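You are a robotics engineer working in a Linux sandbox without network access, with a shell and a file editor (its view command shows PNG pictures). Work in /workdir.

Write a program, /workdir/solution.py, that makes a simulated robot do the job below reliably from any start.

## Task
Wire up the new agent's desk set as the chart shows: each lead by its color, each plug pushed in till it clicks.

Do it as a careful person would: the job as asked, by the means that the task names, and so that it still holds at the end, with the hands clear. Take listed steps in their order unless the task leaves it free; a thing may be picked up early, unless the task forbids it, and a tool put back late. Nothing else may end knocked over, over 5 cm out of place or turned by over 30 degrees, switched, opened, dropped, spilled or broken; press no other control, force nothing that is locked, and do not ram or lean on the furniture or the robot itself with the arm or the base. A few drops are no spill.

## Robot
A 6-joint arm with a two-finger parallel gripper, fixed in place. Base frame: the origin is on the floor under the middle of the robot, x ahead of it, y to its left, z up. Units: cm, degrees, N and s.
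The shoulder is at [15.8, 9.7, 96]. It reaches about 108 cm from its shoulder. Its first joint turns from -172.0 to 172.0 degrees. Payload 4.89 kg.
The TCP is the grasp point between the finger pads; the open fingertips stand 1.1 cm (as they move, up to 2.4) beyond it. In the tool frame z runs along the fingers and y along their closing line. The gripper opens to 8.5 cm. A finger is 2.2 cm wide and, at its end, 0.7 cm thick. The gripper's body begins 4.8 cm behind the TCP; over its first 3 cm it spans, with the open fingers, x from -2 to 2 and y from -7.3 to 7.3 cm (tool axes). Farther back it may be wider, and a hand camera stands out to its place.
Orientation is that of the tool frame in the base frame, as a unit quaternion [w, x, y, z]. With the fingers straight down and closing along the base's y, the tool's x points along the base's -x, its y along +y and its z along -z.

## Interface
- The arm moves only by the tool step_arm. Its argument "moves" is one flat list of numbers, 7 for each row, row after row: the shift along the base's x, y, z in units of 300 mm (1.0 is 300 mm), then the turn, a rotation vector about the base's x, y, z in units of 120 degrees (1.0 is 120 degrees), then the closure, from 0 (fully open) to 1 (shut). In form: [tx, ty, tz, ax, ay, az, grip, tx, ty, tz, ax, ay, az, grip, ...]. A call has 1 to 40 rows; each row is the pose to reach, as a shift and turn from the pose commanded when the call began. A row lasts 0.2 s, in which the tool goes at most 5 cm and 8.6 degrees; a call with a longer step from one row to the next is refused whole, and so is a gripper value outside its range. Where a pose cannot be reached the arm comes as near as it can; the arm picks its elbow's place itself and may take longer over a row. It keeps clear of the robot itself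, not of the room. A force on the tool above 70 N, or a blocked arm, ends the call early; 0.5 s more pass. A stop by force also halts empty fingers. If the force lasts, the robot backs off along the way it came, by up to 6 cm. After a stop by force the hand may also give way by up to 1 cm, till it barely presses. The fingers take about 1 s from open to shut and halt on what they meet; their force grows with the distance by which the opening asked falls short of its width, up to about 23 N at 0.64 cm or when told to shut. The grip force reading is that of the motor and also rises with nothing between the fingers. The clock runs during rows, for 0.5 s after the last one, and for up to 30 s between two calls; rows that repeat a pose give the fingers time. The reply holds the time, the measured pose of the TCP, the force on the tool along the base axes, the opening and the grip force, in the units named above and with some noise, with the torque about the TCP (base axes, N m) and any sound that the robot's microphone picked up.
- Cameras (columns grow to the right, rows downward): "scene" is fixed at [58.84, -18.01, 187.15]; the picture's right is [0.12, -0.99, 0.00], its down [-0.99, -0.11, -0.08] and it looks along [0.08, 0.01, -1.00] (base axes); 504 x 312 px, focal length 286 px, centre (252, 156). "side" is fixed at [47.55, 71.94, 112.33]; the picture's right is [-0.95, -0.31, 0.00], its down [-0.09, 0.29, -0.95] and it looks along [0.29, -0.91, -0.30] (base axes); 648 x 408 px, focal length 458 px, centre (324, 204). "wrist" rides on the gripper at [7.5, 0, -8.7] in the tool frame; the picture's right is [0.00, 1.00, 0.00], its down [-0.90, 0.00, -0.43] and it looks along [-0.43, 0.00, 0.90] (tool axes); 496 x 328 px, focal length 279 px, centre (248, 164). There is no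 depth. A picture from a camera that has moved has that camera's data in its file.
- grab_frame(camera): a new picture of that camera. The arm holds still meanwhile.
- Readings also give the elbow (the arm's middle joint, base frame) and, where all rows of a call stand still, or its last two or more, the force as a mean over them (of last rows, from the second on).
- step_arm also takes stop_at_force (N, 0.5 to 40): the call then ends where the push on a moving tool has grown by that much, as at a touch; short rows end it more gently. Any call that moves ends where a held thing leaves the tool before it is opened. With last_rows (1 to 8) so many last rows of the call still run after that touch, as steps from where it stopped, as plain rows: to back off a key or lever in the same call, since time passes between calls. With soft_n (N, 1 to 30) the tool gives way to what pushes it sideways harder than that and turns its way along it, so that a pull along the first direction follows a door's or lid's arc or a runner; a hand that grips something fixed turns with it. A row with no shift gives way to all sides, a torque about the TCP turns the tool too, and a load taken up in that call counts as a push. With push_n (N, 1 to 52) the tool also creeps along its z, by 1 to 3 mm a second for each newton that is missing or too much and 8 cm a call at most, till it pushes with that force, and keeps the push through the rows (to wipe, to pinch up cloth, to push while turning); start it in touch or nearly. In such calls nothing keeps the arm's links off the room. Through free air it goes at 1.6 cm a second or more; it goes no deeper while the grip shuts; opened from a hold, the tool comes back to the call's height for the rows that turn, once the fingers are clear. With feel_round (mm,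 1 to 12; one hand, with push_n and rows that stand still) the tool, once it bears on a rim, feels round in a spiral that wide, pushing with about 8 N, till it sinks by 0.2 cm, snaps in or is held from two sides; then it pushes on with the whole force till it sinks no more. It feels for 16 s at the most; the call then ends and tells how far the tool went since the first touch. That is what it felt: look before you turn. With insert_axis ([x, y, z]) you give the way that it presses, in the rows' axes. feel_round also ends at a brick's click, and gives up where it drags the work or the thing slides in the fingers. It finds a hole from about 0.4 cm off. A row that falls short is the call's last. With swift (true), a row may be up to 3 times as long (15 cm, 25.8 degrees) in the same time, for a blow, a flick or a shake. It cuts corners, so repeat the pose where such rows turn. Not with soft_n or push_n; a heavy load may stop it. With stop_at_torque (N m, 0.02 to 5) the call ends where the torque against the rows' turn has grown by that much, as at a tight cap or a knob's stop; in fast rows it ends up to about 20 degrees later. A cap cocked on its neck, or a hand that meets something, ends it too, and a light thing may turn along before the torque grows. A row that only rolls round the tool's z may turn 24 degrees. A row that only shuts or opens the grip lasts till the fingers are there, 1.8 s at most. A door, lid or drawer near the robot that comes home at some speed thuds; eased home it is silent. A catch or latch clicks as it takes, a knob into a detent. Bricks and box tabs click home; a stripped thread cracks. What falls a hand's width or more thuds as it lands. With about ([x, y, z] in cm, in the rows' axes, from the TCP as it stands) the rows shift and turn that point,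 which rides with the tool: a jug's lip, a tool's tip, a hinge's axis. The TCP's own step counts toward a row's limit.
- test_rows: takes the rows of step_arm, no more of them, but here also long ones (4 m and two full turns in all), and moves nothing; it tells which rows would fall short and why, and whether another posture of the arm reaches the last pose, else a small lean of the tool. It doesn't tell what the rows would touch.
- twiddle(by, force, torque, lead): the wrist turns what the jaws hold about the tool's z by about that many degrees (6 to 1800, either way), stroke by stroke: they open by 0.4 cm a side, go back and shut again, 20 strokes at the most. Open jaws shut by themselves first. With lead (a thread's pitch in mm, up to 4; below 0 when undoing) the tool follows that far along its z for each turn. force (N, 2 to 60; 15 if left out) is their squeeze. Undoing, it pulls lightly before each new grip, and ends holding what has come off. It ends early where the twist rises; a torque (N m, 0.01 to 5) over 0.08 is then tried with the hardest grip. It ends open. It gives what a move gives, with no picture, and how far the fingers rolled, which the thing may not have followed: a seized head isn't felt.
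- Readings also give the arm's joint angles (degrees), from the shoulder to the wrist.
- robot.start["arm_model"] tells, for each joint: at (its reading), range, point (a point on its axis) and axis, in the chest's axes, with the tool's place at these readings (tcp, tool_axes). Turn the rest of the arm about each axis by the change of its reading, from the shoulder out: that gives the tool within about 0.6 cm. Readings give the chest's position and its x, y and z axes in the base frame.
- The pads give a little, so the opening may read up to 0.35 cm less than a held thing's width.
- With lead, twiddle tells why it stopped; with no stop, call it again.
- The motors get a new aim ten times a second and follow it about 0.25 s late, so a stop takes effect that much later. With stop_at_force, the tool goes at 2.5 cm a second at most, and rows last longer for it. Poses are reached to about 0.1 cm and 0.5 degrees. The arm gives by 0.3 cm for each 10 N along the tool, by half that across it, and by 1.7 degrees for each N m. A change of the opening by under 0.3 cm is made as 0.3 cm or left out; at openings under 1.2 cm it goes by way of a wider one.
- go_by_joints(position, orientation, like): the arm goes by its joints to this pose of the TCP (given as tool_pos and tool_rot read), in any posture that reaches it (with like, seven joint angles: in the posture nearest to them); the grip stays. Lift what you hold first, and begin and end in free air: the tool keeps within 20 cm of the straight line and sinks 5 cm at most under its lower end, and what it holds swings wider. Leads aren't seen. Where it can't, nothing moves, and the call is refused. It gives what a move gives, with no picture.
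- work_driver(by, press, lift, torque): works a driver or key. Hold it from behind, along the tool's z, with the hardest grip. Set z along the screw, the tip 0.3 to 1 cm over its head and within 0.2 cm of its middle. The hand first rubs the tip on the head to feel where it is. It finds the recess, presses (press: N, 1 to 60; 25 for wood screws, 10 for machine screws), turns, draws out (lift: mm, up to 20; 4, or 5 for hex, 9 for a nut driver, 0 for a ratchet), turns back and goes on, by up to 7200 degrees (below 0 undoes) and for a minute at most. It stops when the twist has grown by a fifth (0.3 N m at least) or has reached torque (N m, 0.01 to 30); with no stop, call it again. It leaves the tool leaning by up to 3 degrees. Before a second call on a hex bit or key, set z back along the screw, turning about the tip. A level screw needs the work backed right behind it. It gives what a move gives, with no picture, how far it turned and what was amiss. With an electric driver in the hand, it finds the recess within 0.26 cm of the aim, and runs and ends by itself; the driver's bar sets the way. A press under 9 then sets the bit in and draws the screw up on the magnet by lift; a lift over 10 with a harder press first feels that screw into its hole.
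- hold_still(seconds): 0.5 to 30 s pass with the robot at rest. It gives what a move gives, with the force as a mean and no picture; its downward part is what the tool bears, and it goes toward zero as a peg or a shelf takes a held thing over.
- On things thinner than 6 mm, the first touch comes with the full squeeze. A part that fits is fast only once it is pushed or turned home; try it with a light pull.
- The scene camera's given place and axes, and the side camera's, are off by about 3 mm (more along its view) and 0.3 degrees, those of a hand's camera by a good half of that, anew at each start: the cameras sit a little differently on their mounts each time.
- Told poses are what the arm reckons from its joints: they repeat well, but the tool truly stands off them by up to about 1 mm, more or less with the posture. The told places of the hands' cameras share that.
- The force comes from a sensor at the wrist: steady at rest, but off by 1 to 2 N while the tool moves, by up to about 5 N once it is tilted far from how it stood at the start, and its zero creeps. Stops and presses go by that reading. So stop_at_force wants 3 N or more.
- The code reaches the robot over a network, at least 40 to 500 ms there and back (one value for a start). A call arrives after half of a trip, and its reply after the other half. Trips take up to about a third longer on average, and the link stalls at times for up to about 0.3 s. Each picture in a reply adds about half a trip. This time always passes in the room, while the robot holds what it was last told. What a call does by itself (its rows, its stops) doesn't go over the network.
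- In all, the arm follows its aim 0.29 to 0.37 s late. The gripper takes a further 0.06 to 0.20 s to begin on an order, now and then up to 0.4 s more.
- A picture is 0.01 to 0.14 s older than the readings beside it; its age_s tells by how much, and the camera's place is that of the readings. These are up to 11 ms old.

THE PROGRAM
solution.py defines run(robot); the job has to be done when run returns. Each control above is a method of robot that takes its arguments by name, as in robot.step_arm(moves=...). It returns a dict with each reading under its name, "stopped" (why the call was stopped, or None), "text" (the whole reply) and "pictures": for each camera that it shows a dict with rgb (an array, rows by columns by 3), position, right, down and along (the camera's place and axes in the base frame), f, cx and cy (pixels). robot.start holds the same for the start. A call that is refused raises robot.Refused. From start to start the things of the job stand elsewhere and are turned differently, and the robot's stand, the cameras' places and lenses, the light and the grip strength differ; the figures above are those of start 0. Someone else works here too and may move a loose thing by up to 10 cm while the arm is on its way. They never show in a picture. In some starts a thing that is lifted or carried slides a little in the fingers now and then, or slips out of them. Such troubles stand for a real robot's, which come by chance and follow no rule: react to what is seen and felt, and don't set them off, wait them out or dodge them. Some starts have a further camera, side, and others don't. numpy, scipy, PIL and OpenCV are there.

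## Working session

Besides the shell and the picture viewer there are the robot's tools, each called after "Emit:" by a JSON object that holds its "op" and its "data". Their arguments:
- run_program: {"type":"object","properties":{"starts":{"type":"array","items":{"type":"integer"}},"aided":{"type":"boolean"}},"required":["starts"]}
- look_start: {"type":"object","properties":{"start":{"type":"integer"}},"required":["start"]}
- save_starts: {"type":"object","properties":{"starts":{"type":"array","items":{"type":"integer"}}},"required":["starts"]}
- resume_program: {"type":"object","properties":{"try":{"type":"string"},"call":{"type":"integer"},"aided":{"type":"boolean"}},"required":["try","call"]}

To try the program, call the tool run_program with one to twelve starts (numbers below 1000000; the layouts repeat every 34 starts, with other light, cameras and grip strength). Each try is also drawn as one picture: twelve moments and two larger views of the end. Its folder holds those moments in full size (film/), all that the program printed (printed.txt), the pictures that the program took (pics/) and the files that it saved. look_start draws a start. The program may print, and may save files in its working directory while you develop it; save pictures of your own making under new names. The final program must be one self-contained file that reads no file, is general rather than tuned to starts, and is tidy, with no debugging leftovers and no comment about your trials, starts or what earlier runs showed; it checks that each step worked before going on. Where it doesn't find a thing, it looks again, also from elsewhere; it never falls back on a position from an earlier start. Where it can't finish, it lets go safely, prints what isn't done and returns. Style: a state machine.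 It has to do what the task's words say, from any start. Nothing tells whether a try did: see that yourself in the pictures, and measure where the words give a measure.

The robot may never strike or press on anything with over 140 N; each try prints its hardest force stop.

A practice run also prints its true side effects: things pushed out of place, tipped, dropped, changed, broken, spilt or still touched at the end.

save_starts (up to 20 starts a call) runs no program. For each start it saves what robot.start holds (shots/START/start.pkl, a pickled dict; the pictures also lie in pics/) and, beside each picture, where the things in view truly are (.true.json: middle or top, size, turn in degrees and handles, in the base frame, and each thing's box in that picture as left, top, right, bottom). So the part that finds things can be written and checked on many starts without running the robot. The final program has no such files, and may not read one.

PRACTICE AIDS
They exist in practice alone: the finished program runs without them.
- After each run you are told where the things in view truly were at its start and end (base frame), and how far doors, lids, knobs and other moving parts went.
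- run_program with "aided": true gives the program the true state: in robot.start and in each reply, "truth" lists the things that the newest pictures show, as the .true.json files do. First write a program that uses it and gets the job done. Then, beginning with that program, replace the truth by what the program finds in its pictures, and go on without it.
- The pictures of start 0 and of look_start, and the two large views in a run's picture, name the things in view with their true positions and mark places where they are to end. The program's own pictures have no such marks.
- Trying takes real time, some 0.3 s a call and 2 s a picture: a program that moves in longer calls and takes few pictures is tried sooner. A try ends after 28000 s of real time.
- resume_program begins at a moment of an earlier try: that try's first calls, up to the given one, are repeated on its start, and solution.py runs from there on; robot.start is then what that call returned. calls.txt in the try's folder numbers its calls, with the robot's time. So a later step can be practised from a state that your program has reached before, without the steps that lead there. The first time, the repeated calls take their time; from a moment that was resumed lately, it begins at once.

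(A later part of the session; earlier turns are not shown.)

View /workdir/v/b.png

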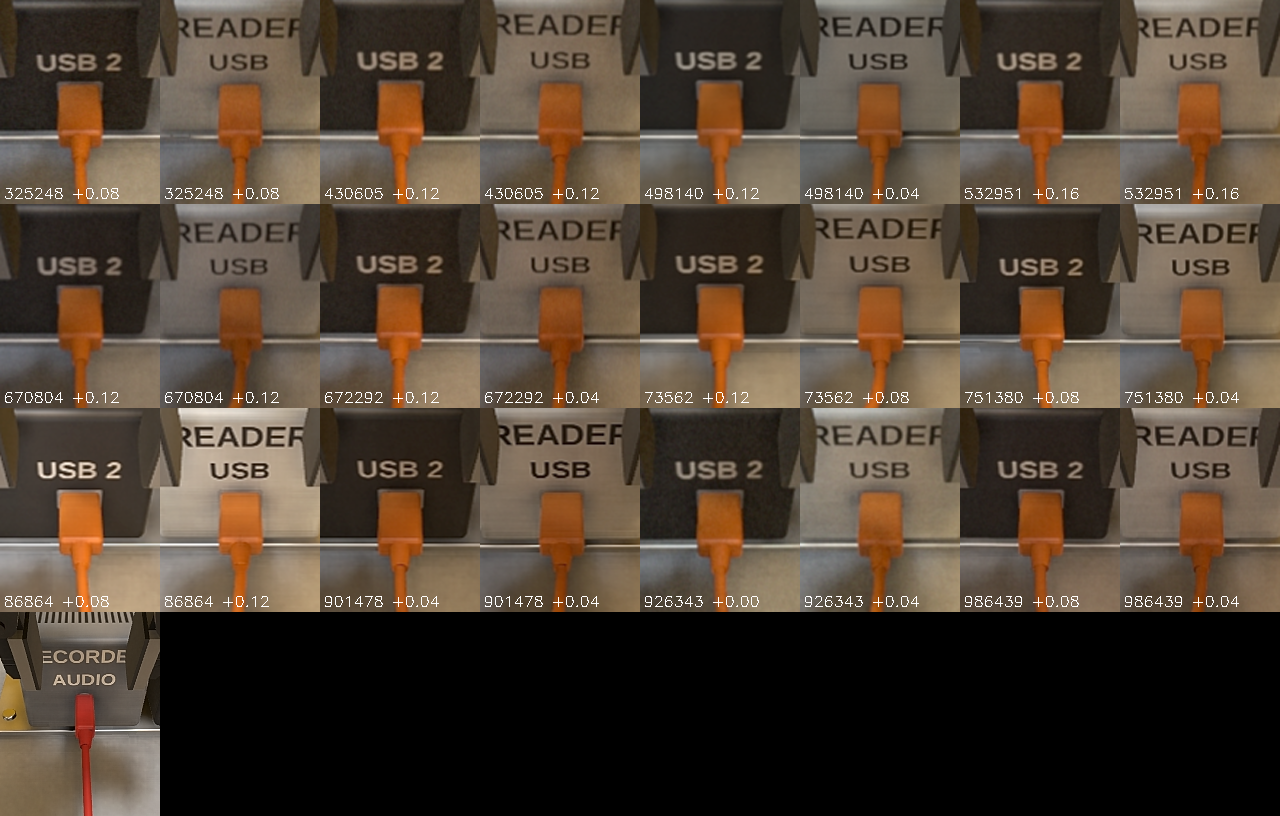

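Emit:
{"op": "run_program", "data": {"starts": [630115,149487,716769,852668,429554,853888,531665,965668,353739,19728,454805,391289]}}

```text
start 630115: the program ran to its end; ended at 721 s after 464 calls; force stops 0; side effects: none; picture: runs/058_start630115/film.png
truly, at the start (base frame, cm): red lead middle [53.8, 9.0, 74.3]; red plug middle [65.0, 11.8, 74.5], turned -91.0 degrees; red plug middle [64.9, 5.8, 74.5], turned -91.0 degrees; green lead middle [51.6, 26.2, 74.3]; green plug middle [63.1, 27.3, 74.5], turned -100.0 degrees; green plug middle [62.1, 21.3, 74.5], turned -100.0 degrees; blue lead middle [59.9, -16.2, 74.5]; blue plug middle [71.2, -13.5, 74.6], turned -91.0 degrees; blue plug middle [70.9, -19.5, 74.7], turned -91.0 degrees; yellow lead middle [54.9, 0.3, 74.3]; yellow plug middle [66.4, -1.0, 74.6], turned -112.0 degrees; yellow plug middle [64.2, -6.6, 74.6], turned -112.0 degrees; purple lead middle [54.7, -48.2, 74.3]; purple plug middle [63.9, -41.5, 74.5], turned -69.0 degrees; purple plug middle [66.0, -47.1, 74.5], turned -69.0 degrees; orange lead middle [60.4, -22.6, 74.3]
truly, at the end (base frame, cm): red lead middle [64.3, 22.7, 75.8]; red plug middle [75.3, 26.5, 77.3], turned -90.0 degrees; red plug middle [75.3, 18.7, 77.3], turned -90.0 degrees; green lead middle [64.3, 9.3, 75.8]; green plug middle [75.3, 13.3, 77.3], turned -90.0 degrees; green plug middle [75.3, 5.5, 77.3], turned -90.0 degrees; blue lead middle [64.7, -8.0, 75.7]; blue plug middle [75.3, -0.5, 77.3], turned -90.0 degrees; blue plug middle [75.3, -15.5, 77.3], turned -90.0 degrees; yellow lead middle [64.9, -15.3, 75.8]; yellow plug middle [75.3, -6.5, 77.3], turned -90.0 degrees; yellow plug middle [75.3, -24.0, 77.3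], turned -90.0 degrees; purple lead middle [64.6, -36.9, 75.8]; purple plug middle [75.1, -30.0, 77.3], turned -90.0 degrees; purple plug middle [75.1, -43.8, 77.3], turned -90.0 degrees; orange lead middle [64.8, -44.1, 75.7]
All twelve plugs have clicked home.

start 149487: the program ran to its end; ended at 735 s after 437 calls; force stops 0; side effects: none; picture: runs/058_start149487/film.png
truly, at the start (base frame, cm): red lead middle [65.9, -12.2, 74.3]; red plug middle [77.3, -10.1, 74.5], turned -94.0 degrees; red plug middle [76.9, -16.1, 74.5], turned -94.0 degrees; green lead middle [57.1, 0.6, 74.3]; green plug middle [68.6, 0.1, 74.5], turned -107.0 degrees; green plug middle [66.9, -5.6, 74.5], turned -107.0 degrees; blue lead middle [65.5, -42.2, 74.3]; blue plug middle [74.4, -34.8, 74.6], turned -65.0 degrees; blue plug middle [76.9, -40.2, 74.6], turned -65.0 degrees; yellow lead middle [65.0, -29.6, 74.3]; yellow plug middle [74.6, -23.4, 74.6], turned -72.0 degrees; yellow plug middle [76.5, -29.1, 74.6], turned -72.0 degrees; purple lead middle [52.7, -53.7, 74.3]; purple plug middle [64.1, -54.6, 74.5], turned -110.0 degrees; purple plug middle [62.0, -60.2, 74.5], turned -110.0 degrees; orange lead middle [61.8, -52.3, 74.3]
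truly, at the end (base frame, cm): red lead middle [69.3, 2.5, 75.8]; red plug middle [80.4, 6.5, 77.3], turned -90.0 degrees; red plug middle [80.3, -1.3, 77.3], turned -90.0 degrees; green lead middle [69.6, -12.1, 75.7]; green plug middle [80.3, -6.7, 77.3], turned -90.0 degrees; green plug middle [80.3, -14.5, 77.3], turned -90.0 degrees; blue lead middle [69.7, -28.0, 75.7]; blue plug middle [80.3, -20.6, 77.3], turned -90.0 degrees; blue plug middle [80.3, -35.6, 77.3], turned -90.0 degrees; yellow lead middle [69.9, -35.3, 75.8]; yellow plug middle [80.3, -26.5, 77.3], turned -90.0 degrees; yellow plug middle [80.3, -44.0, 77.3], turned -90.0 degrees; purple lead middle [69.6, -56.9, 75.8]; purple plug middle [80.1, -50.0, 77.3], turned -90.0 degrees; purple plug middle [80.1, -63.9, 77.3], turned -90.0 degrees; orange lead middle [69.8, -64.4, 75.7]
All twelve plugs have clicked home.

start 716769: the program ran to its end; ended at 812 s after 450 calls; force stops 0; side effects: none; picture: runs/058_start716769/film.png
truly, at the start (base frame, cm): red lead middle [61.7, 1.4, 74.3]; red plug middle [73.7, 1.8, 74.5], turned -130.0 degrees; red plug middle [69.9, -2.8, 74.5], turned -130.0 degrees; green lead middle [54.5, 6.4, 74.3]; green plug middle [65.3, 10.8, 74.5], turned -83.0 degrees; green plug middle [66.0, 4.8, 74.5], turned -83.0 degrees; blue lead middle [52.3, -41.1, 74.3]; blue plug middle [61.3, -33.7, 74.6], turned -66.0 degrees; blue plug middle [63.7, -39.2, 74.6], turned -66.0 degrees; yellow lead middle [53.0, -19.3, 74.3]; yellow plug middle [64.6, -19.3, 74.6], turned -105.0 degrees; yellow plug middle [63.0, -25.1, 74.6], turned -105.0 degrees; purple lead middle [61.7, -56.7, 74.3]; purple plug middle [73.5, -55.2, 74.5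], turned -121.0 degrees; purple plug middle [70.4, -60.4, 74.5], turned -121.0 degrees; orange lead middle [54.6, -52.4, 74.3]
truly, at the end (base frame, cm): red lead middle [65.9, 3.3, 75.7]; red plug middle [75.3, 11.5, 77.3], turned -90.0 degrees; red plug middle [75.3, 3.7, 77.3], turned -90.0 degrees; green lead middle [64.3, -5.7, 75.8]; green plug middle [75.3, -1.7, 77.3], turned -90.0 degrees; green plug middle [75.3, -9.5, 77.3], turned -90.0 degrees; blue lead middle [64.7, -23.0, 75.7]; blue plug middle [75.3, -15.5, 77.3], turned -90.0 degrees; blue plug middle [75.3, -30.5, 77.3], turned -90.0 degrees; yellow lead middle [64.9, -30.3, 75.8]; yellow plug middle [75.3, -21.5, 77.2], turned -90.0 degrees; yellow plug middle [75.3, -39.0, 77.3], turned -90.0 degrees; purple lead middle [65.1, -54.2, 75.7]; purple plug middle [75.1, -45.0, 77.3], turned -90.0 degrees; purple plug middle [75.1, -58.8, 77.3], turned -90.0 degrees; orange lead middle [64.8, -59.2, 75.9]
The plug in the recorder AUDIO port is not surely home; pressing it again.
All twelve plugs have clicked home.

start 852668: the program ran to its end; ended at 809 s after 505 calls; force stops 0; side effects: none; picture: runs/058_start852668/film.png
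truly, at the start (base frame, cm): red lead middle [60.9, 2.1, 74.3]; red plug middle [72.0, 6.2, 74.5], turned -79.0 degrees; red plug middle [72.0, -0.1, 74.5], turned -86.0 degrees; green lead middle [65.3, 11.5, 74.3]; green plug middle [75.8, 16.4, 74.5], turned -80.0 degrees; green plug middle [76.9, 10.5, 74.5], turned -80.0 degrees; blue lead middle [64.8, -18.9, 74.3]; blue plug middle [76.2, -20.9, 74.6], turned -115.0 degrees; blue plug middle [73.6, -26.4, 74.6], turned -115.0 degrees; yellow lead middle [66.7, -8.3, 74.3]; yellow plug middle [78.3, -7.8, 74.6], turned -99.0 degrees; yellow plug middle [76.9, -13.7, 74.6], turned -103.0 degrees; purple lead middle [67.2, -48.7, 74.3]; purple plug middle [78.8, -47.7, 74.5], turned -99.0 degrees; purple plug middle [77.0, -53.6, 74.5], turned -98.0 degrees; orange lead middle [63.9, -44.0, 74.4]
truly, at the end (base frame, cm): red lead middle [69.3, 17.6, 75.8]; red plug middle [80.3, 21.5, 77.3], turned -90.0 degrees; red plug middle [80.3, 13.7, 77.3], turned -90.0 degrees; green lead middle [69.4, 3.5, 75.7]; green plug middle [80.3, 8.3, 77.3], turned -90.0 degrees; green plug middle [80.3, 0.5, 77.3], turned -90.0 degrees; blue lead middle [69.7, -12.9, 75.8]; blue plug middle [80.3, -5.5, 77.3], turned -90.0 degrees; blue plug middle [80.3, -20.5, 77.3], turned -90.0 degrees; yellow lead middle [70.0, -20.3, 75.7]; yellow plug middle [80.3, -11.5, 77.3], turned -90.0 degrees; yellow plug middle [80.3, -29.0, 77.3], turned -90.0 degrees; purple lead middle [70.1, -44.1, 76.0]; purple plug middle [80.1, -35.0, 77.3], turned -90.0 degrees; purple plug middle [80.1, -48.8, 77.3], turned -90.0 degrees; orange lead middle [69.9, -48.0, 75.9]
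The plug in the headset amp REC port is not surely home; pressing it again.
The plug in the computer LAN port is not surely home; pressing it again.
All twelve plugs have clicked home.

start 429554: the program ran to its end; ended at 929 s after 521 calls; force stops 0; side effects: none; picture: runs/058_start429554/film.png
truly, at the start (base frame, cm): red lead middle [61.1, -0.3, 74.3]; red plug middle [71.7, 4.5, 74.5], turned -80.0 degrees; red plug middle [72.7, -1.4, 74.5], turned -80.0 degrees; green lead middle [61.4, 16.1, 74.3]; green plug middle [72.9, 14.8, 74.5], turned -111.0 degrees; green plug middle [70.7, 9.3, 74.5], turned -111.0 degrees; blue lead middle [60.9, -32.8, 74.5]; blue plug middle [67.6, -23.5, 74.6], turned -51.0 degrees; blue plug middle [71.5, -28.0, 74.6], turned -53.0 degrees; yellow lead middle [56.5, -18.2, 74.3]; yellow plug middle [66.3, -12.2, 74.6], turned -74.0 degrees; yellow plug middle [68.0, -18.0, 74.6], turned -74.0 degrees; purple lead middle [49.0, -52.3, 74.1]; purple plug middle [60.3, -53.1, 74.5], turned -109.0 degrees; purple plug middle [58.3, -58.7, 74.5], turned -109.0 degrees; orange lead middle [61.3, -39.8, 74.3]
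truly, at the end (base frame, cm): red lead middle [69.3, 13.2, 75.8]; red plug middle [80.3, 16.5, 77.3], turned -90.0 degrees; red plug middle [80.3, 8.7, 77.3], turned -90.0 degrees; green lead middle [69.3, -0.6, 75.8]; green plug middle [80.4, 3.3, 77.3], turned -90.0 degrees; green plug middle [80.3, -4.5, 77.3], turned -90.0 degrees; blue lead middle [69.7, -18.0, 75.7]; blue plug middle [80.3, -10.5, 77.3], turned -90.0 degrees; blue plug middle [80.3, -25.5, 77.3], turned -90.0 degrees; yellow lead middle [70.0, -25.4, 75.8]; yellow plug middle [80.3, -16.5, 77.3], turned -90.0 degrees; yellow plug middle [80.3, -34.0, 77.3], turned -90.0 degrees; purple lead middle [69.6, -46.8, 75.9]; purple plug middle [80.1, -40.0, 77.3], turned -90.0 degrees; purple plug middle [80.1, -53.8, 77.4], turned -89.0 degrees; orange lead middle [69.8, -54.1, 75.7]
All twelve plugs have clicked home.

start 853888: the program ran to its end; ended at 754 s after 483 calls; force stops 0; side effects: none; picture: runs/058_start853888/film.png
truly, at the start (base frame, cm): red lead middle [55.3, -11.7, 74.3]; red plug middle [66.0, -7.4, 74.5], turned -83.0 degrees; red plug middle [66.7, -13.4, 74.5], turned -83.0 degrees; green lead middle [45.8, 2.9, 74.3]; green plug middle [57.1, 0.3, 74.5], turned -118.0 degrees; green plug middle [54.3, -5.0, 74.5], turned -118.0 degrees; blue lead middle [55.0, -42.1, 74.3]; blue plug middle [65.5, -37.4, 74.6], turned -81.0 degrees; blue plug middle [66.5, -43.3, 74.6], turned -81.0 degrees; yellow lead middle [56.4, -26.9, 74.3]; yellow plug middle [64.8, -18.9, 74.6], turned -61.0 degrees; yellow plug middle [67.7, -24.2, 74.6], turned -61.0 degrees; purple lead middle [56.0, -66.9, 74.3]; purple plug middle [67.3, -66.3, 74.5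], turned -102.0 degrees; purple plug middle [66.1, -72.1, 74.5], turned -102.0 degrees; orange lead middle [53.1, -52.0, 74.3]
truly, at the end (base frame, cm): red lead middle [59.3, 2.5, 75.8]; red plug middle [70.3, 6.5, 77.3], turned -90.0 degrees; red plug middle [70.3, -1.3, 77.3], turned -90.0 degrees; green lead middle [59.6, -12.1, 75.7]; green plug middle [70.3, -6.7, 77.3], turned -90.0 degrees; green plug middle [70.3, -14.5, 77.3], turned -90.0 degrees; blue lead middle [59.7, -27.9, 75.6]; blue plug middle [70.3, -20.5, 77.2], turned -90.0 degrees; blue plug middle [70.3, -35.5, 77.2], turned -90.0 degrees; yellow lead middle [60.0, -35.3, 75.7]; yellow plug middle [70.3, -26.5, 77.3], turned -90.0 degrees; yellow plug middle [70.3, -44.0, 77.3], turned -90.0 degrees; purple lead middle [59.6, -56.8, 75.7]; purple plug middle [70.1, -50.0, 77.3], turned -90.0 degrees; purple plug middle [70.1, -63.8, 77.3], turned -90.0 degrees; orange lead middle [59.8, -64.1, 75.8]
All twelve plugs have clicked home.

start 531665: the program ran to its end; ended at 756 s after 468 calls; force stops 0; side effects: none; picture: runs/058_start531665/film.png
truly, at the start (base frame, cm): red lead middle [45.3, -0.6, 74.3]; red plug middle [56.9, -0.3, 74.5], turned -104.0 degrees; red plug middle [55.5, -6.2, 74.5], turned -104.0 degrees; green lead middle [49.9, 17.9, 74.3]; green plug middle [57.9, 26.3, 74.5], turned -58.0 degrees; green plug middle [61.0, 21.2, 74.5], turned -58.0 degrees; blue lead middle [55.1, -14.8, 74.3]; blue plug middle [65.9, -18.7, 74.6], turned -125.0 degrees; blue plug middle [62.5, -23.7, 74.6], turned -125.0 degrees; yellow lead middle [54.0, -9.1, 74.7]; yellow plug middle [64.5, -5.1, 74.6], turned -82.0 degrees; yellow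 plug middle [65.4, -11.0, 74.6], turned -82.0 degrees; purple lead middle [51.4, -50.2, 74.3]; purple plug middle [60.2, -43.0, 74.5], turned -66.0 degrees; purple plug middle [62.6, -48.4, 74.5], turned -66.0 degrees; orange lead middle [56.0, -30.2, 74.3]
truly, at the end (base frame, cm): red lead middle [59.3, 22.7, 75.8]; red plug middle [70.3, 26.5, 77.3], turned -90.0 degrees; red plug middle [70.3, 18.7, 77.3], turned -90.0 degrees; green lead middle [59.3, 9.6, 75.8]; green plug middle [70.3, 13.3, 77.3], turned -90.0 degrees; green plug middle [70.4, 5.5, 77.3], turned -90.0 degrees; blue lead middle [59.7, -8.0, 75.8]; blue plug middle [70.3, -0.5, 77.3], turned -90.0 degrees; blue plug middle [70.3, -15.5, 77.3], turned -90.0 degrees; yellow lead middle [60.0, -14.9, 75.8]; yellow plug middle [70.3, -6.5, 77.3], turned -90.0 degrees; yellow plug middle [70.3, -24.0, 77.3], turned -90.0 degrees; purple lead middle [59.6, -36.9, 75.8]; purple plug middle [70.1, -30.0, 77.3], turned -90.0 degrees; purple plug middle [70.1, -43.8, 77.3], turned -90.0 degrees; orange lead middle [59.8, -44.1, 75.8]
All twelve plugs have clicked home.

start 965668: the program ran to its end; ended at 747 s after 469 calls; force stops 0; side effects: none; picture: runs/058_start965668/film.png
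truly, at the start (base frame, cm): red lead middle [66.0, 7.6, 74.3]; red plug middle [77.1, 10.7, 74.5], turned -89.0 degrees; red plug middle [77.2, 4.7, 74.5], turned -89.0 degrees; green lead middle [61.8, 23.3, 74.3]; green plug middle [73.3, 24.3, 74.5], turned -100.0 degrees; green plug middle [72.3, 18.4, 74.5], turned -100.0 degrees; blue lead middle [61.6, -22.4, 74.3]; blue plug middle [72.8, -19.4, 74.6], turned -90.0 degrees; blue plug middle [72.7, -25.4, 74.6], turned -90.0 degrees; yellow lead middle [71.7, -5.1, 74.3]; yellow plug middle [82.3, -0.6, 74.6], turned -82.0 degrees; yellow plug middle [83.1, -6.5, 74.6], turned -82.0 degrees; purple lead middle [68.6, -54.6, 74.3]; purple plug middle [79.2, -50.6, 74.5], turned -85.0 degrees; purple plug middle [79.7, -56.5, 74.5], turned -85.0 degrees; orange lead middle [60.6, -39.0, 74.3]
truly, at the end (base frame, cm): red lead middle [74.3, 22.5, 75.8]; red plug middle [85.3, 26.5, 77.3], turned -90.0 degrees; red plug middle [85.3, 18.7, 77.3], turned -90.0 degrees; green lead middle [74.4, 9.0, 75.7]; green plug middle [85.4, 13.3, 77.3], turned -90.0 degrees; green plug middle [85.3, 5.5, 77.3], turned -90.0 degrees; blue lead middle [74.7, -8.0, 75.8]; blue plug middle [85.3, -0.5, 77.3], turned -90.0 degrees; blue plug middle [85.3, -15.5, 77.3], turned -90.0 degrees; yellow lead middle [75.0, -15.3, 75.7]; yellow plug middle [85.3, -6.5, 77.3], turned -90.0 degrees; yellow plug middle [85.3, -24.0, 77.3], turned -90.0 degrees; purple lead middle [74.6, -36.8, 75.8]; purple plug middle [85.1, -30.0, 77.3], turned -90.0 degrees; purple plug middle [85.1, -43.8, 77.3], turned -90.0 degrees; orange lead middle [74.8, -44.1, 75.9]
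All twelve plugs have clicked home.

start 353739: the program ran to its end; ended at 841 s after 495 calls; force stops 0; side effects: none; picture: runs/058_start353739/film.png
truly, at the start (base frame, cm): red lead middle [59.3, -19.0, 74.3]; red plug middle [70.3, -15.2, 74.5], turned -86.0 degrees; red plug middle [70.7, -21.2, 74.5], turned -86.0 degrees; green lead middle [61.6, 1.0, 74.3]; green plug middle [72.2, 5.5, 74.5], turned -82.0 degrees; green plug middle [73.1, -0.4, 74.5], turned -82.0 degrees; blue lead middle [57.0, -44.5, 74.3]; blue plug middle [66.9, -38.5, 74.6], turned -74.0 degrees; blue plug middle [68.6, -44.2, 74.6], turned -74.0 degrees; yellow lead middle [62.1, -30.4, 74.3]; yellow plug middle [73.5, -28.2, 74.6], turned -94.0 degrees; yellow plug middle [73.0, -34.2, 74.6], turned -94.0 degrees; purple lead middle [52.9, -69.7, 74.3]; purple plug middle [60.9, -61.7, 74.5], turned -61.0 degrees; purple plug middle [63.9, -66.9, 74.5], turned -61.0 degrees; orange lead middle [58.1, -53.7, 74.3]
truly, at the end (base frame, cm): red lead middle [69.3, 2.7, 75.8]; red plug middle [80.3, 6.5, 77.3], turned -90.0 degrees; red plug middle [80.3, -1.3, 77.3], turned -90.0 degrees; green lead middle [69.4, -11.2, 75.6]; green plug middle [80.3, -6.7, 77.3], turned -90.0 degrees; green plug middle [80.3, -14.5, 77.3], turned -90.0 degrees; blue lead middle [69.7, -27.9, 75.8]; blue plug middle [80.3, -20.5, 77.3], turned -90.0 degrees; blue plug middle [80.3, -35.5, 77.3], turned -90.0 degrees; yellow lead middle [70.0, -35.3, 75.7]; yellow plug middle [80.3, -26.5, 77.3], turned -90.0 degrees; yellow plug middle [80.3, -44.0, 77.3], turned -90.0 degrees; purple lead middle [69.6, -56.9, 75.7]; purple plug middle [80.1, -50.0, 77.3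], turned -90.0 degrees; purple plug middle [80.1, -63.8, 77.3], turned -90.0 degrees; orange lead middle [69.8, -64.1, 75.8]
The plug in the headset amp PHONE port is not surely home; pressing it again.
All twelve plugs have clicked home.

start 19728: the program ran to its end; ended at 798 s after 490 calls; force stops 0; side effects: none; picture: runs/058_start19728/film.png
truly, at the start (base frame, cm): red lead middle [50.4, -10.1, 74.3]; red plug middle [61.5, -13.4, 74.5], turned -122.0 degrees; red plug middle [58.4, -18.5, 74.5], turned -122.0 degrees; green lead middle [53.1, 6.3, 74.3]; green plug middle [64.6, 8.1, 74.5], turned -96.0 degrees; green plug middle [64.0, 2.2, 74.5], turned -96.0 degrees; blue lead middle [54.4, -31.5, 74.4]; blue plug middle [65.4, -35.1, 74.6], turned -124.0 degrees; blue plug middle [62.2, -40.2, 74.6], turned -123.0 degrees; yellow lead middle [55.3, -23.7, 74.3]; yellow plug middle [67.1, -22.3, 74.6], turned -95.0 degrees; yellow plug middle [65.6, -27.7, 74.6], turned -97.0 degrees; purple lead middle [57.3, -67.4, 74.3]; purple plug middle [68.5, -65.2, 74.5], turned -94.0 degrees; purple plug middle [68.0, -71.2, 74.5], turned -94.0 degrees; orange lead middle [53.0, -44.3, 74.3]
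truly, at the end (base frame, cm): red lead middle [59.3, 2.8, 75.7]; red plug middle [70.3, 6.5, 77.3], turned -90.0 degrees; red plug middle [70.3, -1.3, 77.3], turned -90.0 degrees; green lead middle [59.3, -10.7, 75.8]; green plug middle [70.3, -6.7, 77.3], turned -90.0 degrees; green plug middle [70.3, -14.5, 77.3], turned -90.0 degrees; blue lead middle [59.7, -28.0, 75.8]; blue plug middle [70.3, -20.5, 77.3], turned -90.0 degrees; blue plug middle [70.3, -35.5, 77.3], turned -90.0 degrees; yellow lead middle [60.0, -35.3, 75.7]; yellow plug middle [70.3, -26.5, 77.3], turned -90.0 degrees; yellow plug middle [70.3, -44.0, 77.3], turned -90.0 degrees; purple lead middle [59.6, -56.9, 75.7]; purple plug middle [70.1, -50.0, 77.3], turned -90.0 degrees; purple plug middle [70.1, -63.8, 77.3], turned -90.0 degrees; orange lead middle [59.8, -64.1, 75.9]
All twelve plugs have clicked home.

start 454805: the program ran to its end; ended at 2121 s after 1267 calls; force stops 0; side effects: none; picture: runs/058_start454805/film.png
truly, at the start (base frame, cm): red lead middle [61.6, 1.3, 74.4]; red plug middle [73.7, 3.8, 74.5], turned -92.0 degrees; red plug middle [71.9, -2.0, 74.5], turned -91.0 degrees; green lead middle [50.8, 8.8, 74.3]; green plug middle [62.4, 8.7, 74.5], turned -105.0 degrees; green plug middle [60.8, 3.0, 74.6], turned -108.0 degrees; blue lead middle [62.0, -19.8, 74.3]; blue plug middle [73.3, -22.5, 74.6], turned -119.0 degrees; blue plug middle [70.4, -27.8, 74.6], turned -119.0 degrees; yellow lead middle [57.1, -4.9, 74.4]; yellow plug middle [67.8, -5.8, 74.7], turned -115.0 degrees; yellow plug middle [67.3, -11.7, 74.6], turned -112.0 degrees; purple lead middle [60.6, -57.0, 74.3]; purple plug middle [68.1, -48.4, 74.5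], turned -56.0 degrees; purple plug middle [71.4, -53.3, 74.5], turned -56.0 degrees; orange lead middle [54.8, -42.5, 74.3]
truly, at the end (base frame, cm): red lead middle [64.5, 17.4, 75.6]; red plug middle [75.3, 21.5, 77.3], turned -90.0 degrees; red plug middle [75.3, 13.7, 77.3], turned -90.0 degrees; green lead middle [64.3, 4.5, 75.7]; green plug middle [75.3, 8.3, 77.3], turned -90.0 degrees; green plug middle [75.3, 0.5, 77.3], turned -90.0 degrees; blue lead middle [64.8, -12.7, 75.6]; blue plug middle [75.3, -5.5, 77.3], turned -89.0 degrees; blue plug middle [75.3, -20.5, 77.3], turned -90.0 degrees; yellow lead middle [58.6, -29.5, 75.4]; yellow plug middle [55.3, -19.7, 75.0], turned -66.0 degrees; yellow plug middle [75.3, -29.0, 77.3], turned -90.0 degrees; purple lead middle [64.6, -41.9, 75.8]; purple plug middle [75.1, -35.0, 77.3], turned -90.0 degrees; purple plug middle [75.1, -48.8, 77.3], turned -90.0 degrees; orange lead middle [64.8, -49.1, 75.9]
The yellow lead is caught; putting it back.
The grip on the yellow lead did not hold; trying anew.
The grip on the yellow lead did not hold; trying anew.
The grip on the red lead did not hold; trying anew.
The grip on the yellow lead did not hold; trying anew.
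The grip on the yellow lead did not hold; trying anew.
The plug in the outlet DATA port is not surely home; pressing it again.
Not done: the phone PC port has no plug in it.

start 391289: the program ran to its end; ended at 734 s after 461 calls; force stops 0; side effects: none; picture: runs/058_start391289/film.png
truly, at the start (base frame, cm): red lead middle [51.2, -14.1, 74.3]; red plug middle [61.3, -8.4, 74.5], turned -76.0 degrees; red plug middle [62.8, -14.2, 74.5], turned -76.0 degrees; green lead middle [61.5, 2.2, 74.3]; green plug middle [72.9, 4.5, 74.5], turned -93.0 degrees; green plug middle [72.5, -1.5, 74.5], turned -93.0 degrees; blue lead middle [56.2, -31.6, 74.3]; blue plug middle [67.6, -29.3, 74.6], turned -93.0 degrees; blue plug middle [67.2, -35.3, 74.6], turned -93.0 degrees; yellow lead middle [61.5, -19.7, 74.3]; yellow plug middle [72.1, -15.1, 74.6], turned -82.0 degrees; yellow plug middle [73.0, -21.0, 74.6], turned -82.0 degrees; purple lead middle [56.5, -69.7, 74.3]; purple plug middle [63.5, -60.7, 74.5], turned -53.0 degrees; purple plug middle [67.1, -65.5, 74.5], turned -53.0 degrees; orange lead middle [56.7, -45.7, 74.3]
truly, at the end (base frame, cm): red lead middle [64.3, 7.7, 75.8]; red plug middle [75.3, 11.5, 77.3], turned -90.0 degrees; red plug middle [75.3, 3.7, 77.3], turned -90.0 degrees; green lead middle [64.3, -5.6, 75.8]; green plug middle [75.4, -1.7, 77.3], turned -90.0 degrees; green plug middle [75.3, -9.5, 77.3], turned -90.0 degrees; blue lead middle [64.7, -22.9, 75.8]; blue plug middle [75.3, -15.5, 77.3], turned -90.0 degrees; blue plug middle [75.3, -30.5, 77.3], turned -90.0 degrees; yellow lead middle [65.0, -30.3, 75.7]; yellow plug middle [75.3, -21.5, 77.3], turned -90.0 degrees; yellow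 plug middle [75.3, -39.0, 77.3], turned -90.0 degrees; purple lead middle [64.6, -51.9, 75.8]; purple plug middle [75.1, -45.0, 77.3], turned -90.0 degrees; purple plug middle [75.1, -58.8, 77.3], turned -90.0 degrees; orange lead middle [64.8, -59.2, 75.7]
The orange lead is not in the fingers; looking for it.
All twelve plugs have clicked home.
```

```bash
cd /workdir && ls runs | tail -15 && cat runs/058_start454805/printed.txt | head -40 && wc -l runs/058_start454805/calls.txt && ls runs/058_start454805/pics | wc -l && wc -l src/*.py
```

```text
057_start901478
057_start926343
057_start986439
058_start149487
058_start19728
058_start353739
058_start391289
058_start429554
058_start454805
058_start531665
058_start630115
058_start716769
058_start852668
058_start853888
058_start965668
The yellow lead is caught; putting it back.
The grip on the yellow lead did not hold; trying anew.
The grip on the yellow lead did not hold; trying anew.
The grip on the red lead did not hold; trying anew.
The grip on the yellow lead did not hold; trying anew.
The grip on the yellow lead did not hold; trying anew.
The plug in the outlet DATA port is not surely home; pressing it again.
Not done: the phone PC port has no plug in it.
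1267 runs/058_start454805/calls.txt
466
  290 src/a_model.py
  369 src/b_see.py
  223 src/c_plan.py
   77 src/d_arm.py
  598 src/e_job.py
 1557 total
```

View /workdir/runs/058_start454805/film.png

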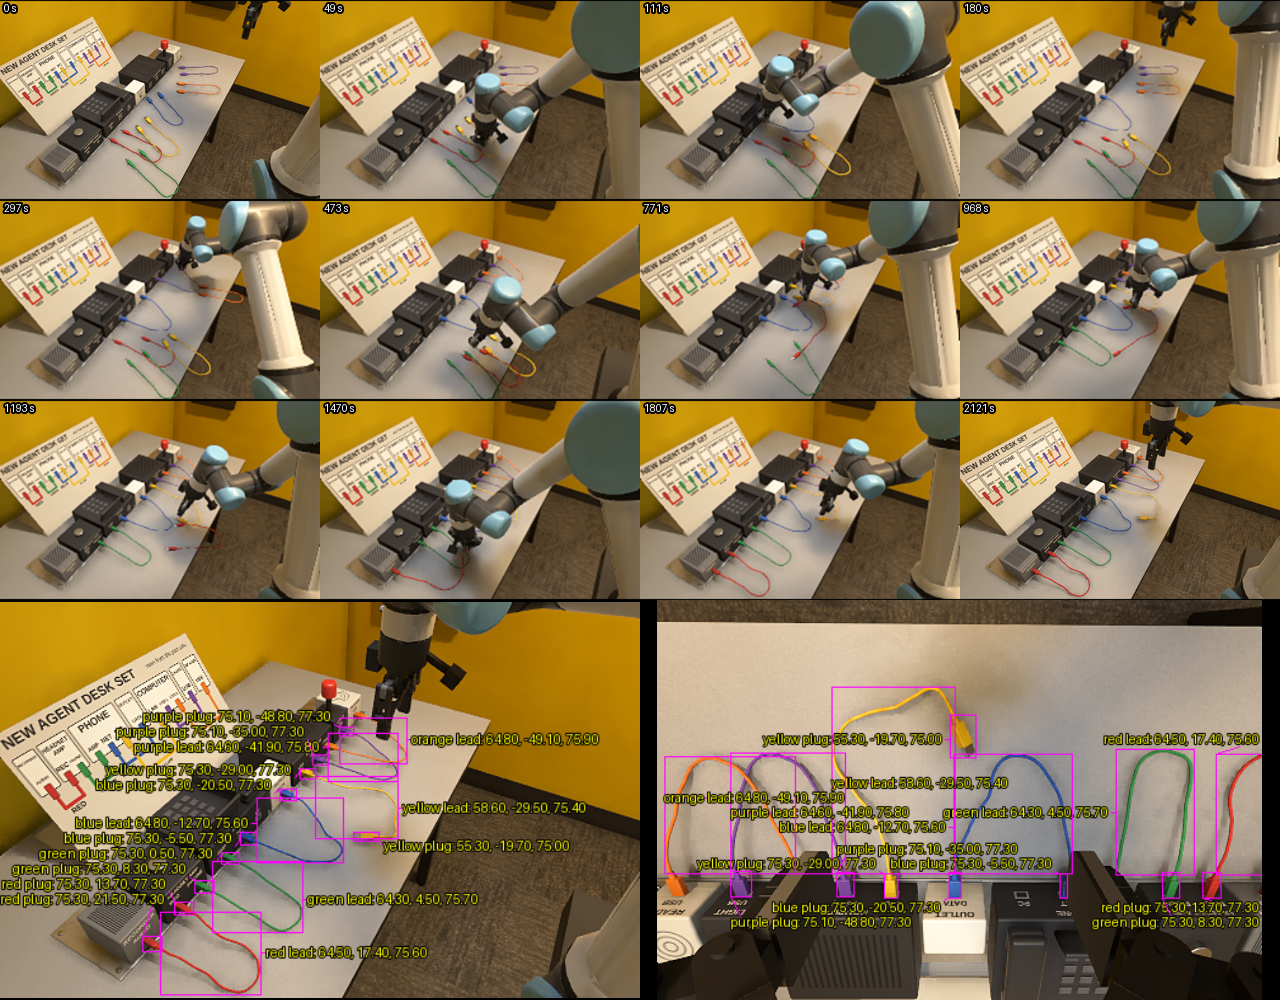

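```bash
cd /workdir && cat src/e_job.py | head -300
```

```text
# ---------------------------------------------------------------- the job

Sighting = namedtuple("Sighting", "plug table")

FIRST_LOOKS = [Pose(44.0, -20.0, 110.0, 0.0, 28.0), Pose(36.0, -28.0, 114.0, -8.0, 28.0),
               Pose(44.0, -5.0, 114.0, -10.0, 25.0), Pose(44.0, -35.0, 114.0, 10.0, 25.0),
               Pose(44.0, 10.0, 114.0, 15.0, 25.0)]
CHART_LOOKS = [Pose(-22.0, 0.0, 32.0, 0.0, 52.0), Pose(-16.0, -5.0, 30.0, 0.0, 52.0),
               Pose(-20.0, 12.0, 32.0, -10.0, 50.0), Pose(-20.0, -15.0, 32.0, 10.0, 50.0),
               Pose(-28.0, 0.0, 36.0, 0.0, 48.0)]
PORT_LOOKS = [Pose(-10.0, y, 11.0, 0.0, 27.0) for y in (37.0, 22.0, 4.0, -14.0, -30.0)]
TABLE_LOOKS = [Pose(-19.0, y, 24.0) for y in (30.0, 2.0, -26.0)]
FURTHER_LOOKS = [Pose(-14.0, y, 16.0, yaw, 12.0)
                 for y, yaw in ((42.0, -25.0), (16.0, 25.0), (-12.0, -25.0), (-34.0, -15.0))]
EDGE_LOOKS = [Pose(-29.0, y, 24.0) for y in (-26.0, 2.0, 30.0)]
PARKED = Pose(-24.0, 0.0, 30.0)
PORT_OFFSETS = [(0.0, 0.0), (0.0, -0.2), (0.0, 0.2), (0.18, 0.0), (-0.18, 0.0), (0.0, -0.4), (0.0, 0.4), (0.0, -0.6),
                (0.0, -0.8), (0.0, 0.6)]
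LOOK_OPENING, ARM_STIFFNESS, SLIGHT_TILT = 4.0, 38.0, 2.5
DEEPER = 0.3  # by so much a tip goes farther in the hole than on its rim
MOST_TRIES, MOST_PULLS, MOST_REGRIPS, MOST_REFUSALS = 14, 2, 2, 3


def best_sightings(sightings, wanted):
    """The best sighting of each plug, and no more of a colour than are wanted."""
    rated = {plug._replace(fit=plug.fit - 0.004 * abs(plug.y - table.view.position[1])): table
             for plug, table in sightings}
    plugs = distinct(rated)
    return [Sighting(plug, rated[plug]) for colour, count in wanted.items()
            for plug in [plug for plug in plugs if plug.colour == colour][:count]]


class Wiring:
    """The job as a state machine: each state is a method that returns the next one, or None at the end."""

    def __init__(self, robot):
        self.arm = Arm(robot)
        self.colours = {}  # the chart's colour for each port
        self.pitches = {}  # for each port, the least pitch of the hand at which the arm reaches it well
        self.plugged = {}  # for each port whose plug is in, how many sounds had been heard by then
        self.checked, self.snagged = set(), set()  # ports that were looked at; colours that another cord has held back
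        self.tries, self.pulls = dict.fromkeys(HUES, 0), dict.fromkeys(HUES, 0)
        self.regrips = dict.fromkeys(PORTS, 0)
        self.loose, self.failed_grips, self.lead, self.hook = [], [], [], []
        self.plug = self.port = self.table = self.grip = self.seat = None
        self.offsets, self.slide, self.free_force, self.sounds_before = [], 0.0, 0.0, 0
        self.caught, self.empty_surveys, self.refusals, self.sounds_followed, self.most_plugged = False, 0, 0, 0, 0

    def run(self):
        state = self.locate_set
        while state:
            try:
                state = state()
            except self.arm.robot.Refused as refusal:
                print(f"The robot refused a call: {refusal}")
                self.refusals += 1
                state = self.start_over if self.refusals <= MOST_REFUSALS + 1 else self.report

    # ------------------------------------------------------------ helpers

    def ports_of(self, colour):
        return [port for port in PORTS if self.colours[port] == colour]

    def open_ports(self, colour):
        return [port for port in self.ports_of(colour) if port not in self.plugged]

    def hanging_loops(self):
        return [loop_between(self.ports_of(colour)) for colour in HUES if not self.open_ports(colour)]

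    def others(self, plug):
        return [other for other, _ in self.loose
                if other.colour != plug.colour or np.linalg.norm(other.place - plug.place) > 2.0]

    def grips(self, plug, table, port):
        """The ways to take a plug, the best first; those like a failed one, or too flat for the port, come later."""
        def cost(grip):
            alike = [old for old in self.failed_grips if old.on_cord == grip.on_cord
                     and np.linalg.norm(old.pose.position - grip.pose.position) < 1.5]
            if grip.on_cord:  # drawing a plug out time and again leads nowhere
                return grip.cost + 4.0 * len(alike) + 0.3 * max(self.tries[plug.colour] - 3, 0)
            return grip.cost + 4.0 * len(alike) + 3.5 * self.too_flat(grip, plug, port)

        grips = [grip._replace(cost=cost(grip)) for ways in (body_grips, cord_grips)
                 for grip in ways(plug, table, self.others(plug), self.plugged)]
        return sorted(grips, key=lambda grip: grip.cost)

    def too_flat(self, grip, plug, port):
        """Whether the hand would lean too little at the port, once the plug is held level."""
        return grip.pose.pitch - plug.tilt < self.pitches[port] - 2.0

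    def is_caught(self, ends):
        """Whether a loose lead meets a plugged-in cord that is too far from its own ports to stay hooked on."""
        plugs = [plug for plug, _ in ends]
        middle = {colour: np.mean([port.y for port in self.ports_of(colour)]) for colour in HUES}
        far = [other for other in HUES
               if not self.open_ports(other) and abs(middle[other] - middle[plugs[0].colour]) > 23.0]
        return any(table.cords_meet(plugs, other) for _, table in ends for other in far)

    def least_pitch(self, port):
        reached = (pitch for pitch in PITCHES if self.arm.reaches(pose_at_port(port, pitch).moved(ahead=2.0)))
        return next(reached, PITCHES[-1])

    def can_seat(self, grip):
        """Whether the arm could push the chosen plug home with this grip."""
        return self.arm.reaches(seating_pose(grip.pose, self.plug, self.port).moved(ahead=0.8))

    def near_look(self, plug):
        """A pose from which the camera sees a plug and its cord from near, from behind if there is room."""
        for share in (1.0, 0.5, 0.0):
            for pitch in PITCHES:
                pose = hand_over(Frame(plug.frame.origin, share * plug.yaw), CARRYING - 0.5, pitch, 0.5)
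                if hand_is_clear(pose, LOOK_OPENING, self.plugged) and self.arm.reaches(pose):
                    return pose
        return self.within_reach(pose._replace(x=min(pose.x, -6.0)))

    def travel(self, goal, opening):
        """Go to a pose with the empty hand, by way of a height that clears the leads."""
        here = self.arm.pose
        path = [here._replace(x=min(here.x, -8.0), z=max(here.z, 10.0))] if here.z < 9.9 or here.x > -7.9 else []
        if abs(goal.yaw) > 30.0 or goal.z < 9.9:
            path.append(goal._replace(x=min(goal.x, -8.0), z=max(goal.z, 10.0)))
        return self.arm.move(*path, goal, opening=opening)

    def within_reach(self, pose):
        """A pose for looking, drawn back from the devices till the arm reaches it."""
        for back in (0.0, 3.0, 6.0, 10.0):
            nearer = pose._replace(x=pose.x - back, y=pose.y - back * np.sign(pose.y), pitch=pose.pitch + back)
            if self.arm.reaches(nearer):
                break
        return nearer

    def lower(self, pose):
        """Bring the fingers down to a pose, the last part slowly and ready to stop at a touch."""
        if self.arm.move(pose.moved(up=1.3), hold=0, stop_at_force=5.0):
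            self.arm.move(pose, step=0.2, stop_at_force=4.0)

    def lower_to_table(self, pose):
        """Bring the fingertips down till they skim the table; tells whether they got there."""
        self.lower(pose.moved(up=-0.5))
        if self.arm.pose.z - pose.z > 0.1:
            return False
        return self.arm.move(self.arm.pose.moved(up=0.12), hold=0)

    def holding(self):
        return self.grip.widths[0] < self.arm.width < self.grip.widths[1]

    def let_go(self):
        self.arm.set_opening(float(np.clip(self.arm.width + 0.8, self.grip.opening, FULL_OPENING)))
        self.arm.move(self.arm.pose.moved(up=CARRYING), hold=0)

    def carry_to(self, goal):
        """Back what is held out from under any cord, lift it and take it to a pose, turning it clear of the devices."""
        here = self.arm.pose
        height = self.grip.pose.z + CARRYING
        backed = here.moved(ahead=-float(np.clip(self.plug.x - REARMOST, 0.0, 2.0)), up=0.7)
        path = [backed] if here.z < height - 4.0 and hand_is_clear(backed, 2.0, self.plugged) else [here]
        here, back = path[0], -7.0 - 4.0 * min(abs(here.yaw) / 60.0, 1.0)
        path += [here._replace(x=min(here.x, max(here.x - 1.0, back)), z=max(here.z, height - 2.0)),
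                 here._replace(x=min(here.x, back), z=height), goal._replace(x=min(goal.x, -7.0), z=height)]
        self.checked.clear()
        return self.arm.move(*path, goal, stop_at_force=7.0) and self.holding()

    def clicked(self):
        """Whether the plug in hand has clicked, and not come free again since."""
        words = [sound.word for sound in self.arm.sounds[self.sounds_before:] if sound.word in ("snap", "click", "pop")]
        return bool(words) and words[-1] != "pop"

    def in_hole(self):
        """Whether the held plug's tip is in a hole, which then resists a small step aside."""
        here = self.arm.pose
        followed = self.arm.move(here.moved(left=0.55), step=0.08, stop_at_force=4.0)
        self.arm.move(here, hold=0)
        return not followed

    def push(self):
        """The force with which the hand pushes the plug now."""
        if self.arm.reading["stopped"]:
            self.arm.rest()
        return self.free_force - self.arm.force[0]

    def popped_near(self, port, since=0):
        """Whether a plug was heard to come free near a port after its own plug went in."""
        sounds = self.arm.sounds[max(self.plugged[port], since):]
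        return any(word == "pop" and abs(y - port.y) < 30.0 for word, y in sounds)

    def look_at_port(self, port):
        """How far the plug in a port stands ahead and to the left of its seat, and how well it fits there."""
        pose = pose_at_port(port, self.pitches[port])
        self.arm.move(pose.moved(ahead=-0.5, up=2.2 + pose.pitch / 10.0), opening=LOOK_OPENING)
        view = self.arm.view()
        white = TableView(view, self.arm.width, self.plugged).white
        return rear_offset(view, self.colours[port], white, port.kind, seated_middle(port))

    # ------------------------------------------------------------ states: finding the way about

    def locate_set(self):
        pictures = [self.arm.robot.start["pictures"]["wrist"]]
        for pose in FIRST_LOOKS:
            self.arm.move(pose, opening=FULL_OPENING)
            pictures.append(self.arm.picture())
            self.arm.mount = measure_mount([View(picture) for picture in pictures])
            score, desk = find_desk_set(View(pictures[-1], self.arm.mount))
            if score > 0.5:
                self.arm.frame = desk
                return self.read_chart
        print("The desk set was not found.")
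        return self.report

    def read_chart(self):
        for pose in CHART_LOOKS:
            self.arm.move(pose)
            wiring = read_chart(self.arm.view())
            if wiring:
                self.colours = dict(zip(PORTS, wiring))
                return self.sight_ports
        print("The chart could not be read.")
        return self.park

    def sight_ports(self):
        pictures = []
        for back in (0.0, 4.0):
            for pose in PORT_LOOKS:
                self.arm.move(self.within_reach(pose.moved(ahead=-back, up=back / 2)))
                pictures.append(self.arm.picture())
            desk, ports, error = refine_desk_set(pictures, self.arm.mount, self.arm.frame)
            if len(ports) >= 9 and error < 1.0:
                self.arm.frame = desk
                self.pitches = {port: self.least_pitch(port) for port in PORTS}
                return self.survey
        print("The ports could not be made out.")
        return self.park

    def survey(self):
        wanted = {colour: len(self.open_ports(colour)) for colour in HUES}
        if not any(wanted.values()):
            return self.check_ports
        if any(self.popped_near(port, self.sounds_followed) for port in self.plugged):
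            return self.follow_pop
        likely = {min(TABLE_LOOKS, key=lambda pose: abs(pose.y - plug.y)) for plug, _ in self.loose} or TABLE_LOOKS
        looks = sorted(TABLE_LOOKS, key=lambda pose: (pose not in likely, abs(pose.y - self.arm.pose.y)))
        sightings = []
        for number, pose in enumerate(looks + FURTHER_LOOKS + EDGE_LOOKS, 1):
            self.travel(self.within_reach(pose), FULL_OPENING)
            table = TableView(self.arm.view(), self.arm.width, self.plugged)
            sightings += [Sighting(plug, table) for colour in HUES for port in self.open_ports(colour)[:1]
                          for plug in table.plugs(colour, port.kind)]
            self.loose = best_sightings(sightings, wanted)
            if number >= len(likely) and sum(plug.fit > 0.55 for plug, _ in self.loose) == sum(wanted.values()):
                break
        return self.choose

    def follow_pop(self):
        """A plug was heard to come free: see which ports have lost theirs."""
        ports = [port for port in PORTS if port in self.plugged and self.popped_near(port, self.sounds_followed)]
        self.sounds_followed = len(self.arm.sounds)
        self.travel(Pose(-8.0, ports[0].y, 10.0, 0.0, self.pitches[ports[0]]), LOOK_OPENING)
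        for port in ports:
            if self.look_at_port(port)[0] > 0.6:  # deeper than a plug can go: nothing is there
                print(f"The plug has come out of the {port.name} port; looking for it.")
                del self.plugged[port]
        return self.survey

    def choose(self):
        """Finish the lead that is begun, else begin one that lies on top and whose cord will hang over few others."""
        leads = {colour: [seen for seen in self.loose if seen.plug.colour == colour] for colour in HUES}
        plugs = {colour: [plug for plug, _ in ends] for colour, ends in leads.items()}
        covered = {colour: any(crossings(*end, CORD_LENGTH / 2) for end in ends) for colour, ends in leads.items()}
        near = [colour for colour, pair in plugs.items()
                if len(pair) == 2 and np.mean([plug.x for plug in pair]) > BEHIND_LOOPS]
        hooks = {colour: hook_path(leads[colour]) if self.pulls[colour] < MOST_PULLS else [] for colour in near}
        hanging, options = self.hanging_loops(), []
        for colour, ends in leads.items():
            if not ends or self.tries[colour] >= MOST_TRIES:
                continue
            begun = len(self.open_ports(colour)) == 1
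            (plug, table), port = next_move(ends, self.open_ports(colour))
            caught = not begun and (len(ends) < 2 or colour in self.snagged or self.is_caught(ends))
            if caught:
                port = max(self.ports_of(colour), key=lambda port: abs(port.y - plug.y))
            grips = self.grips(plug, table, port)
            in_way = [other for other in near if other != colour and not (begun and covered[other])
                      and lies_in_loop(plugs[other], loop_between(self.ports_of(colour)))]
            if hooks.get(colour) and (covered[colour] or not grips or grips[0].on_cord
                                      or any(lies_in_loop(plugs[colour], loop) for loop in hanging)):
                in_way.insert(0, colour)
            to_pull = [other for other in in_way if hooks[other]]
            if not grips and not to_pull:
                continue
            cost = (grips[0].cost if grips else 0.0) + 0.02 * abs(plug.y - self.arm.pose.y)
            cost += 0.5 * self.tries[colour] + 25.0 * max(self.tries[colour] - 3, 0)  # a stubborn lead gives way
            cost += -60.0 if begun else 20.0 * (len(ends) < 2) + covered[colour] * (5.0 if colour in to_pull else 25.0)
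            cost += sum(trouble_of_pull(plugs[other], self.ports_of(other)) + 6.0 * (not hooks[other])
                        for other in in_way)
            options.append((cost, plug, port, caught, to_pull))
        if not options:
            self.empty_surveys += 1
            return self.survey if self.empty_surveys < 3 else self.check_ports
        _, self.plug, self.port, self.caught, to_pull = min(options, key=lambda option: option[0])
```

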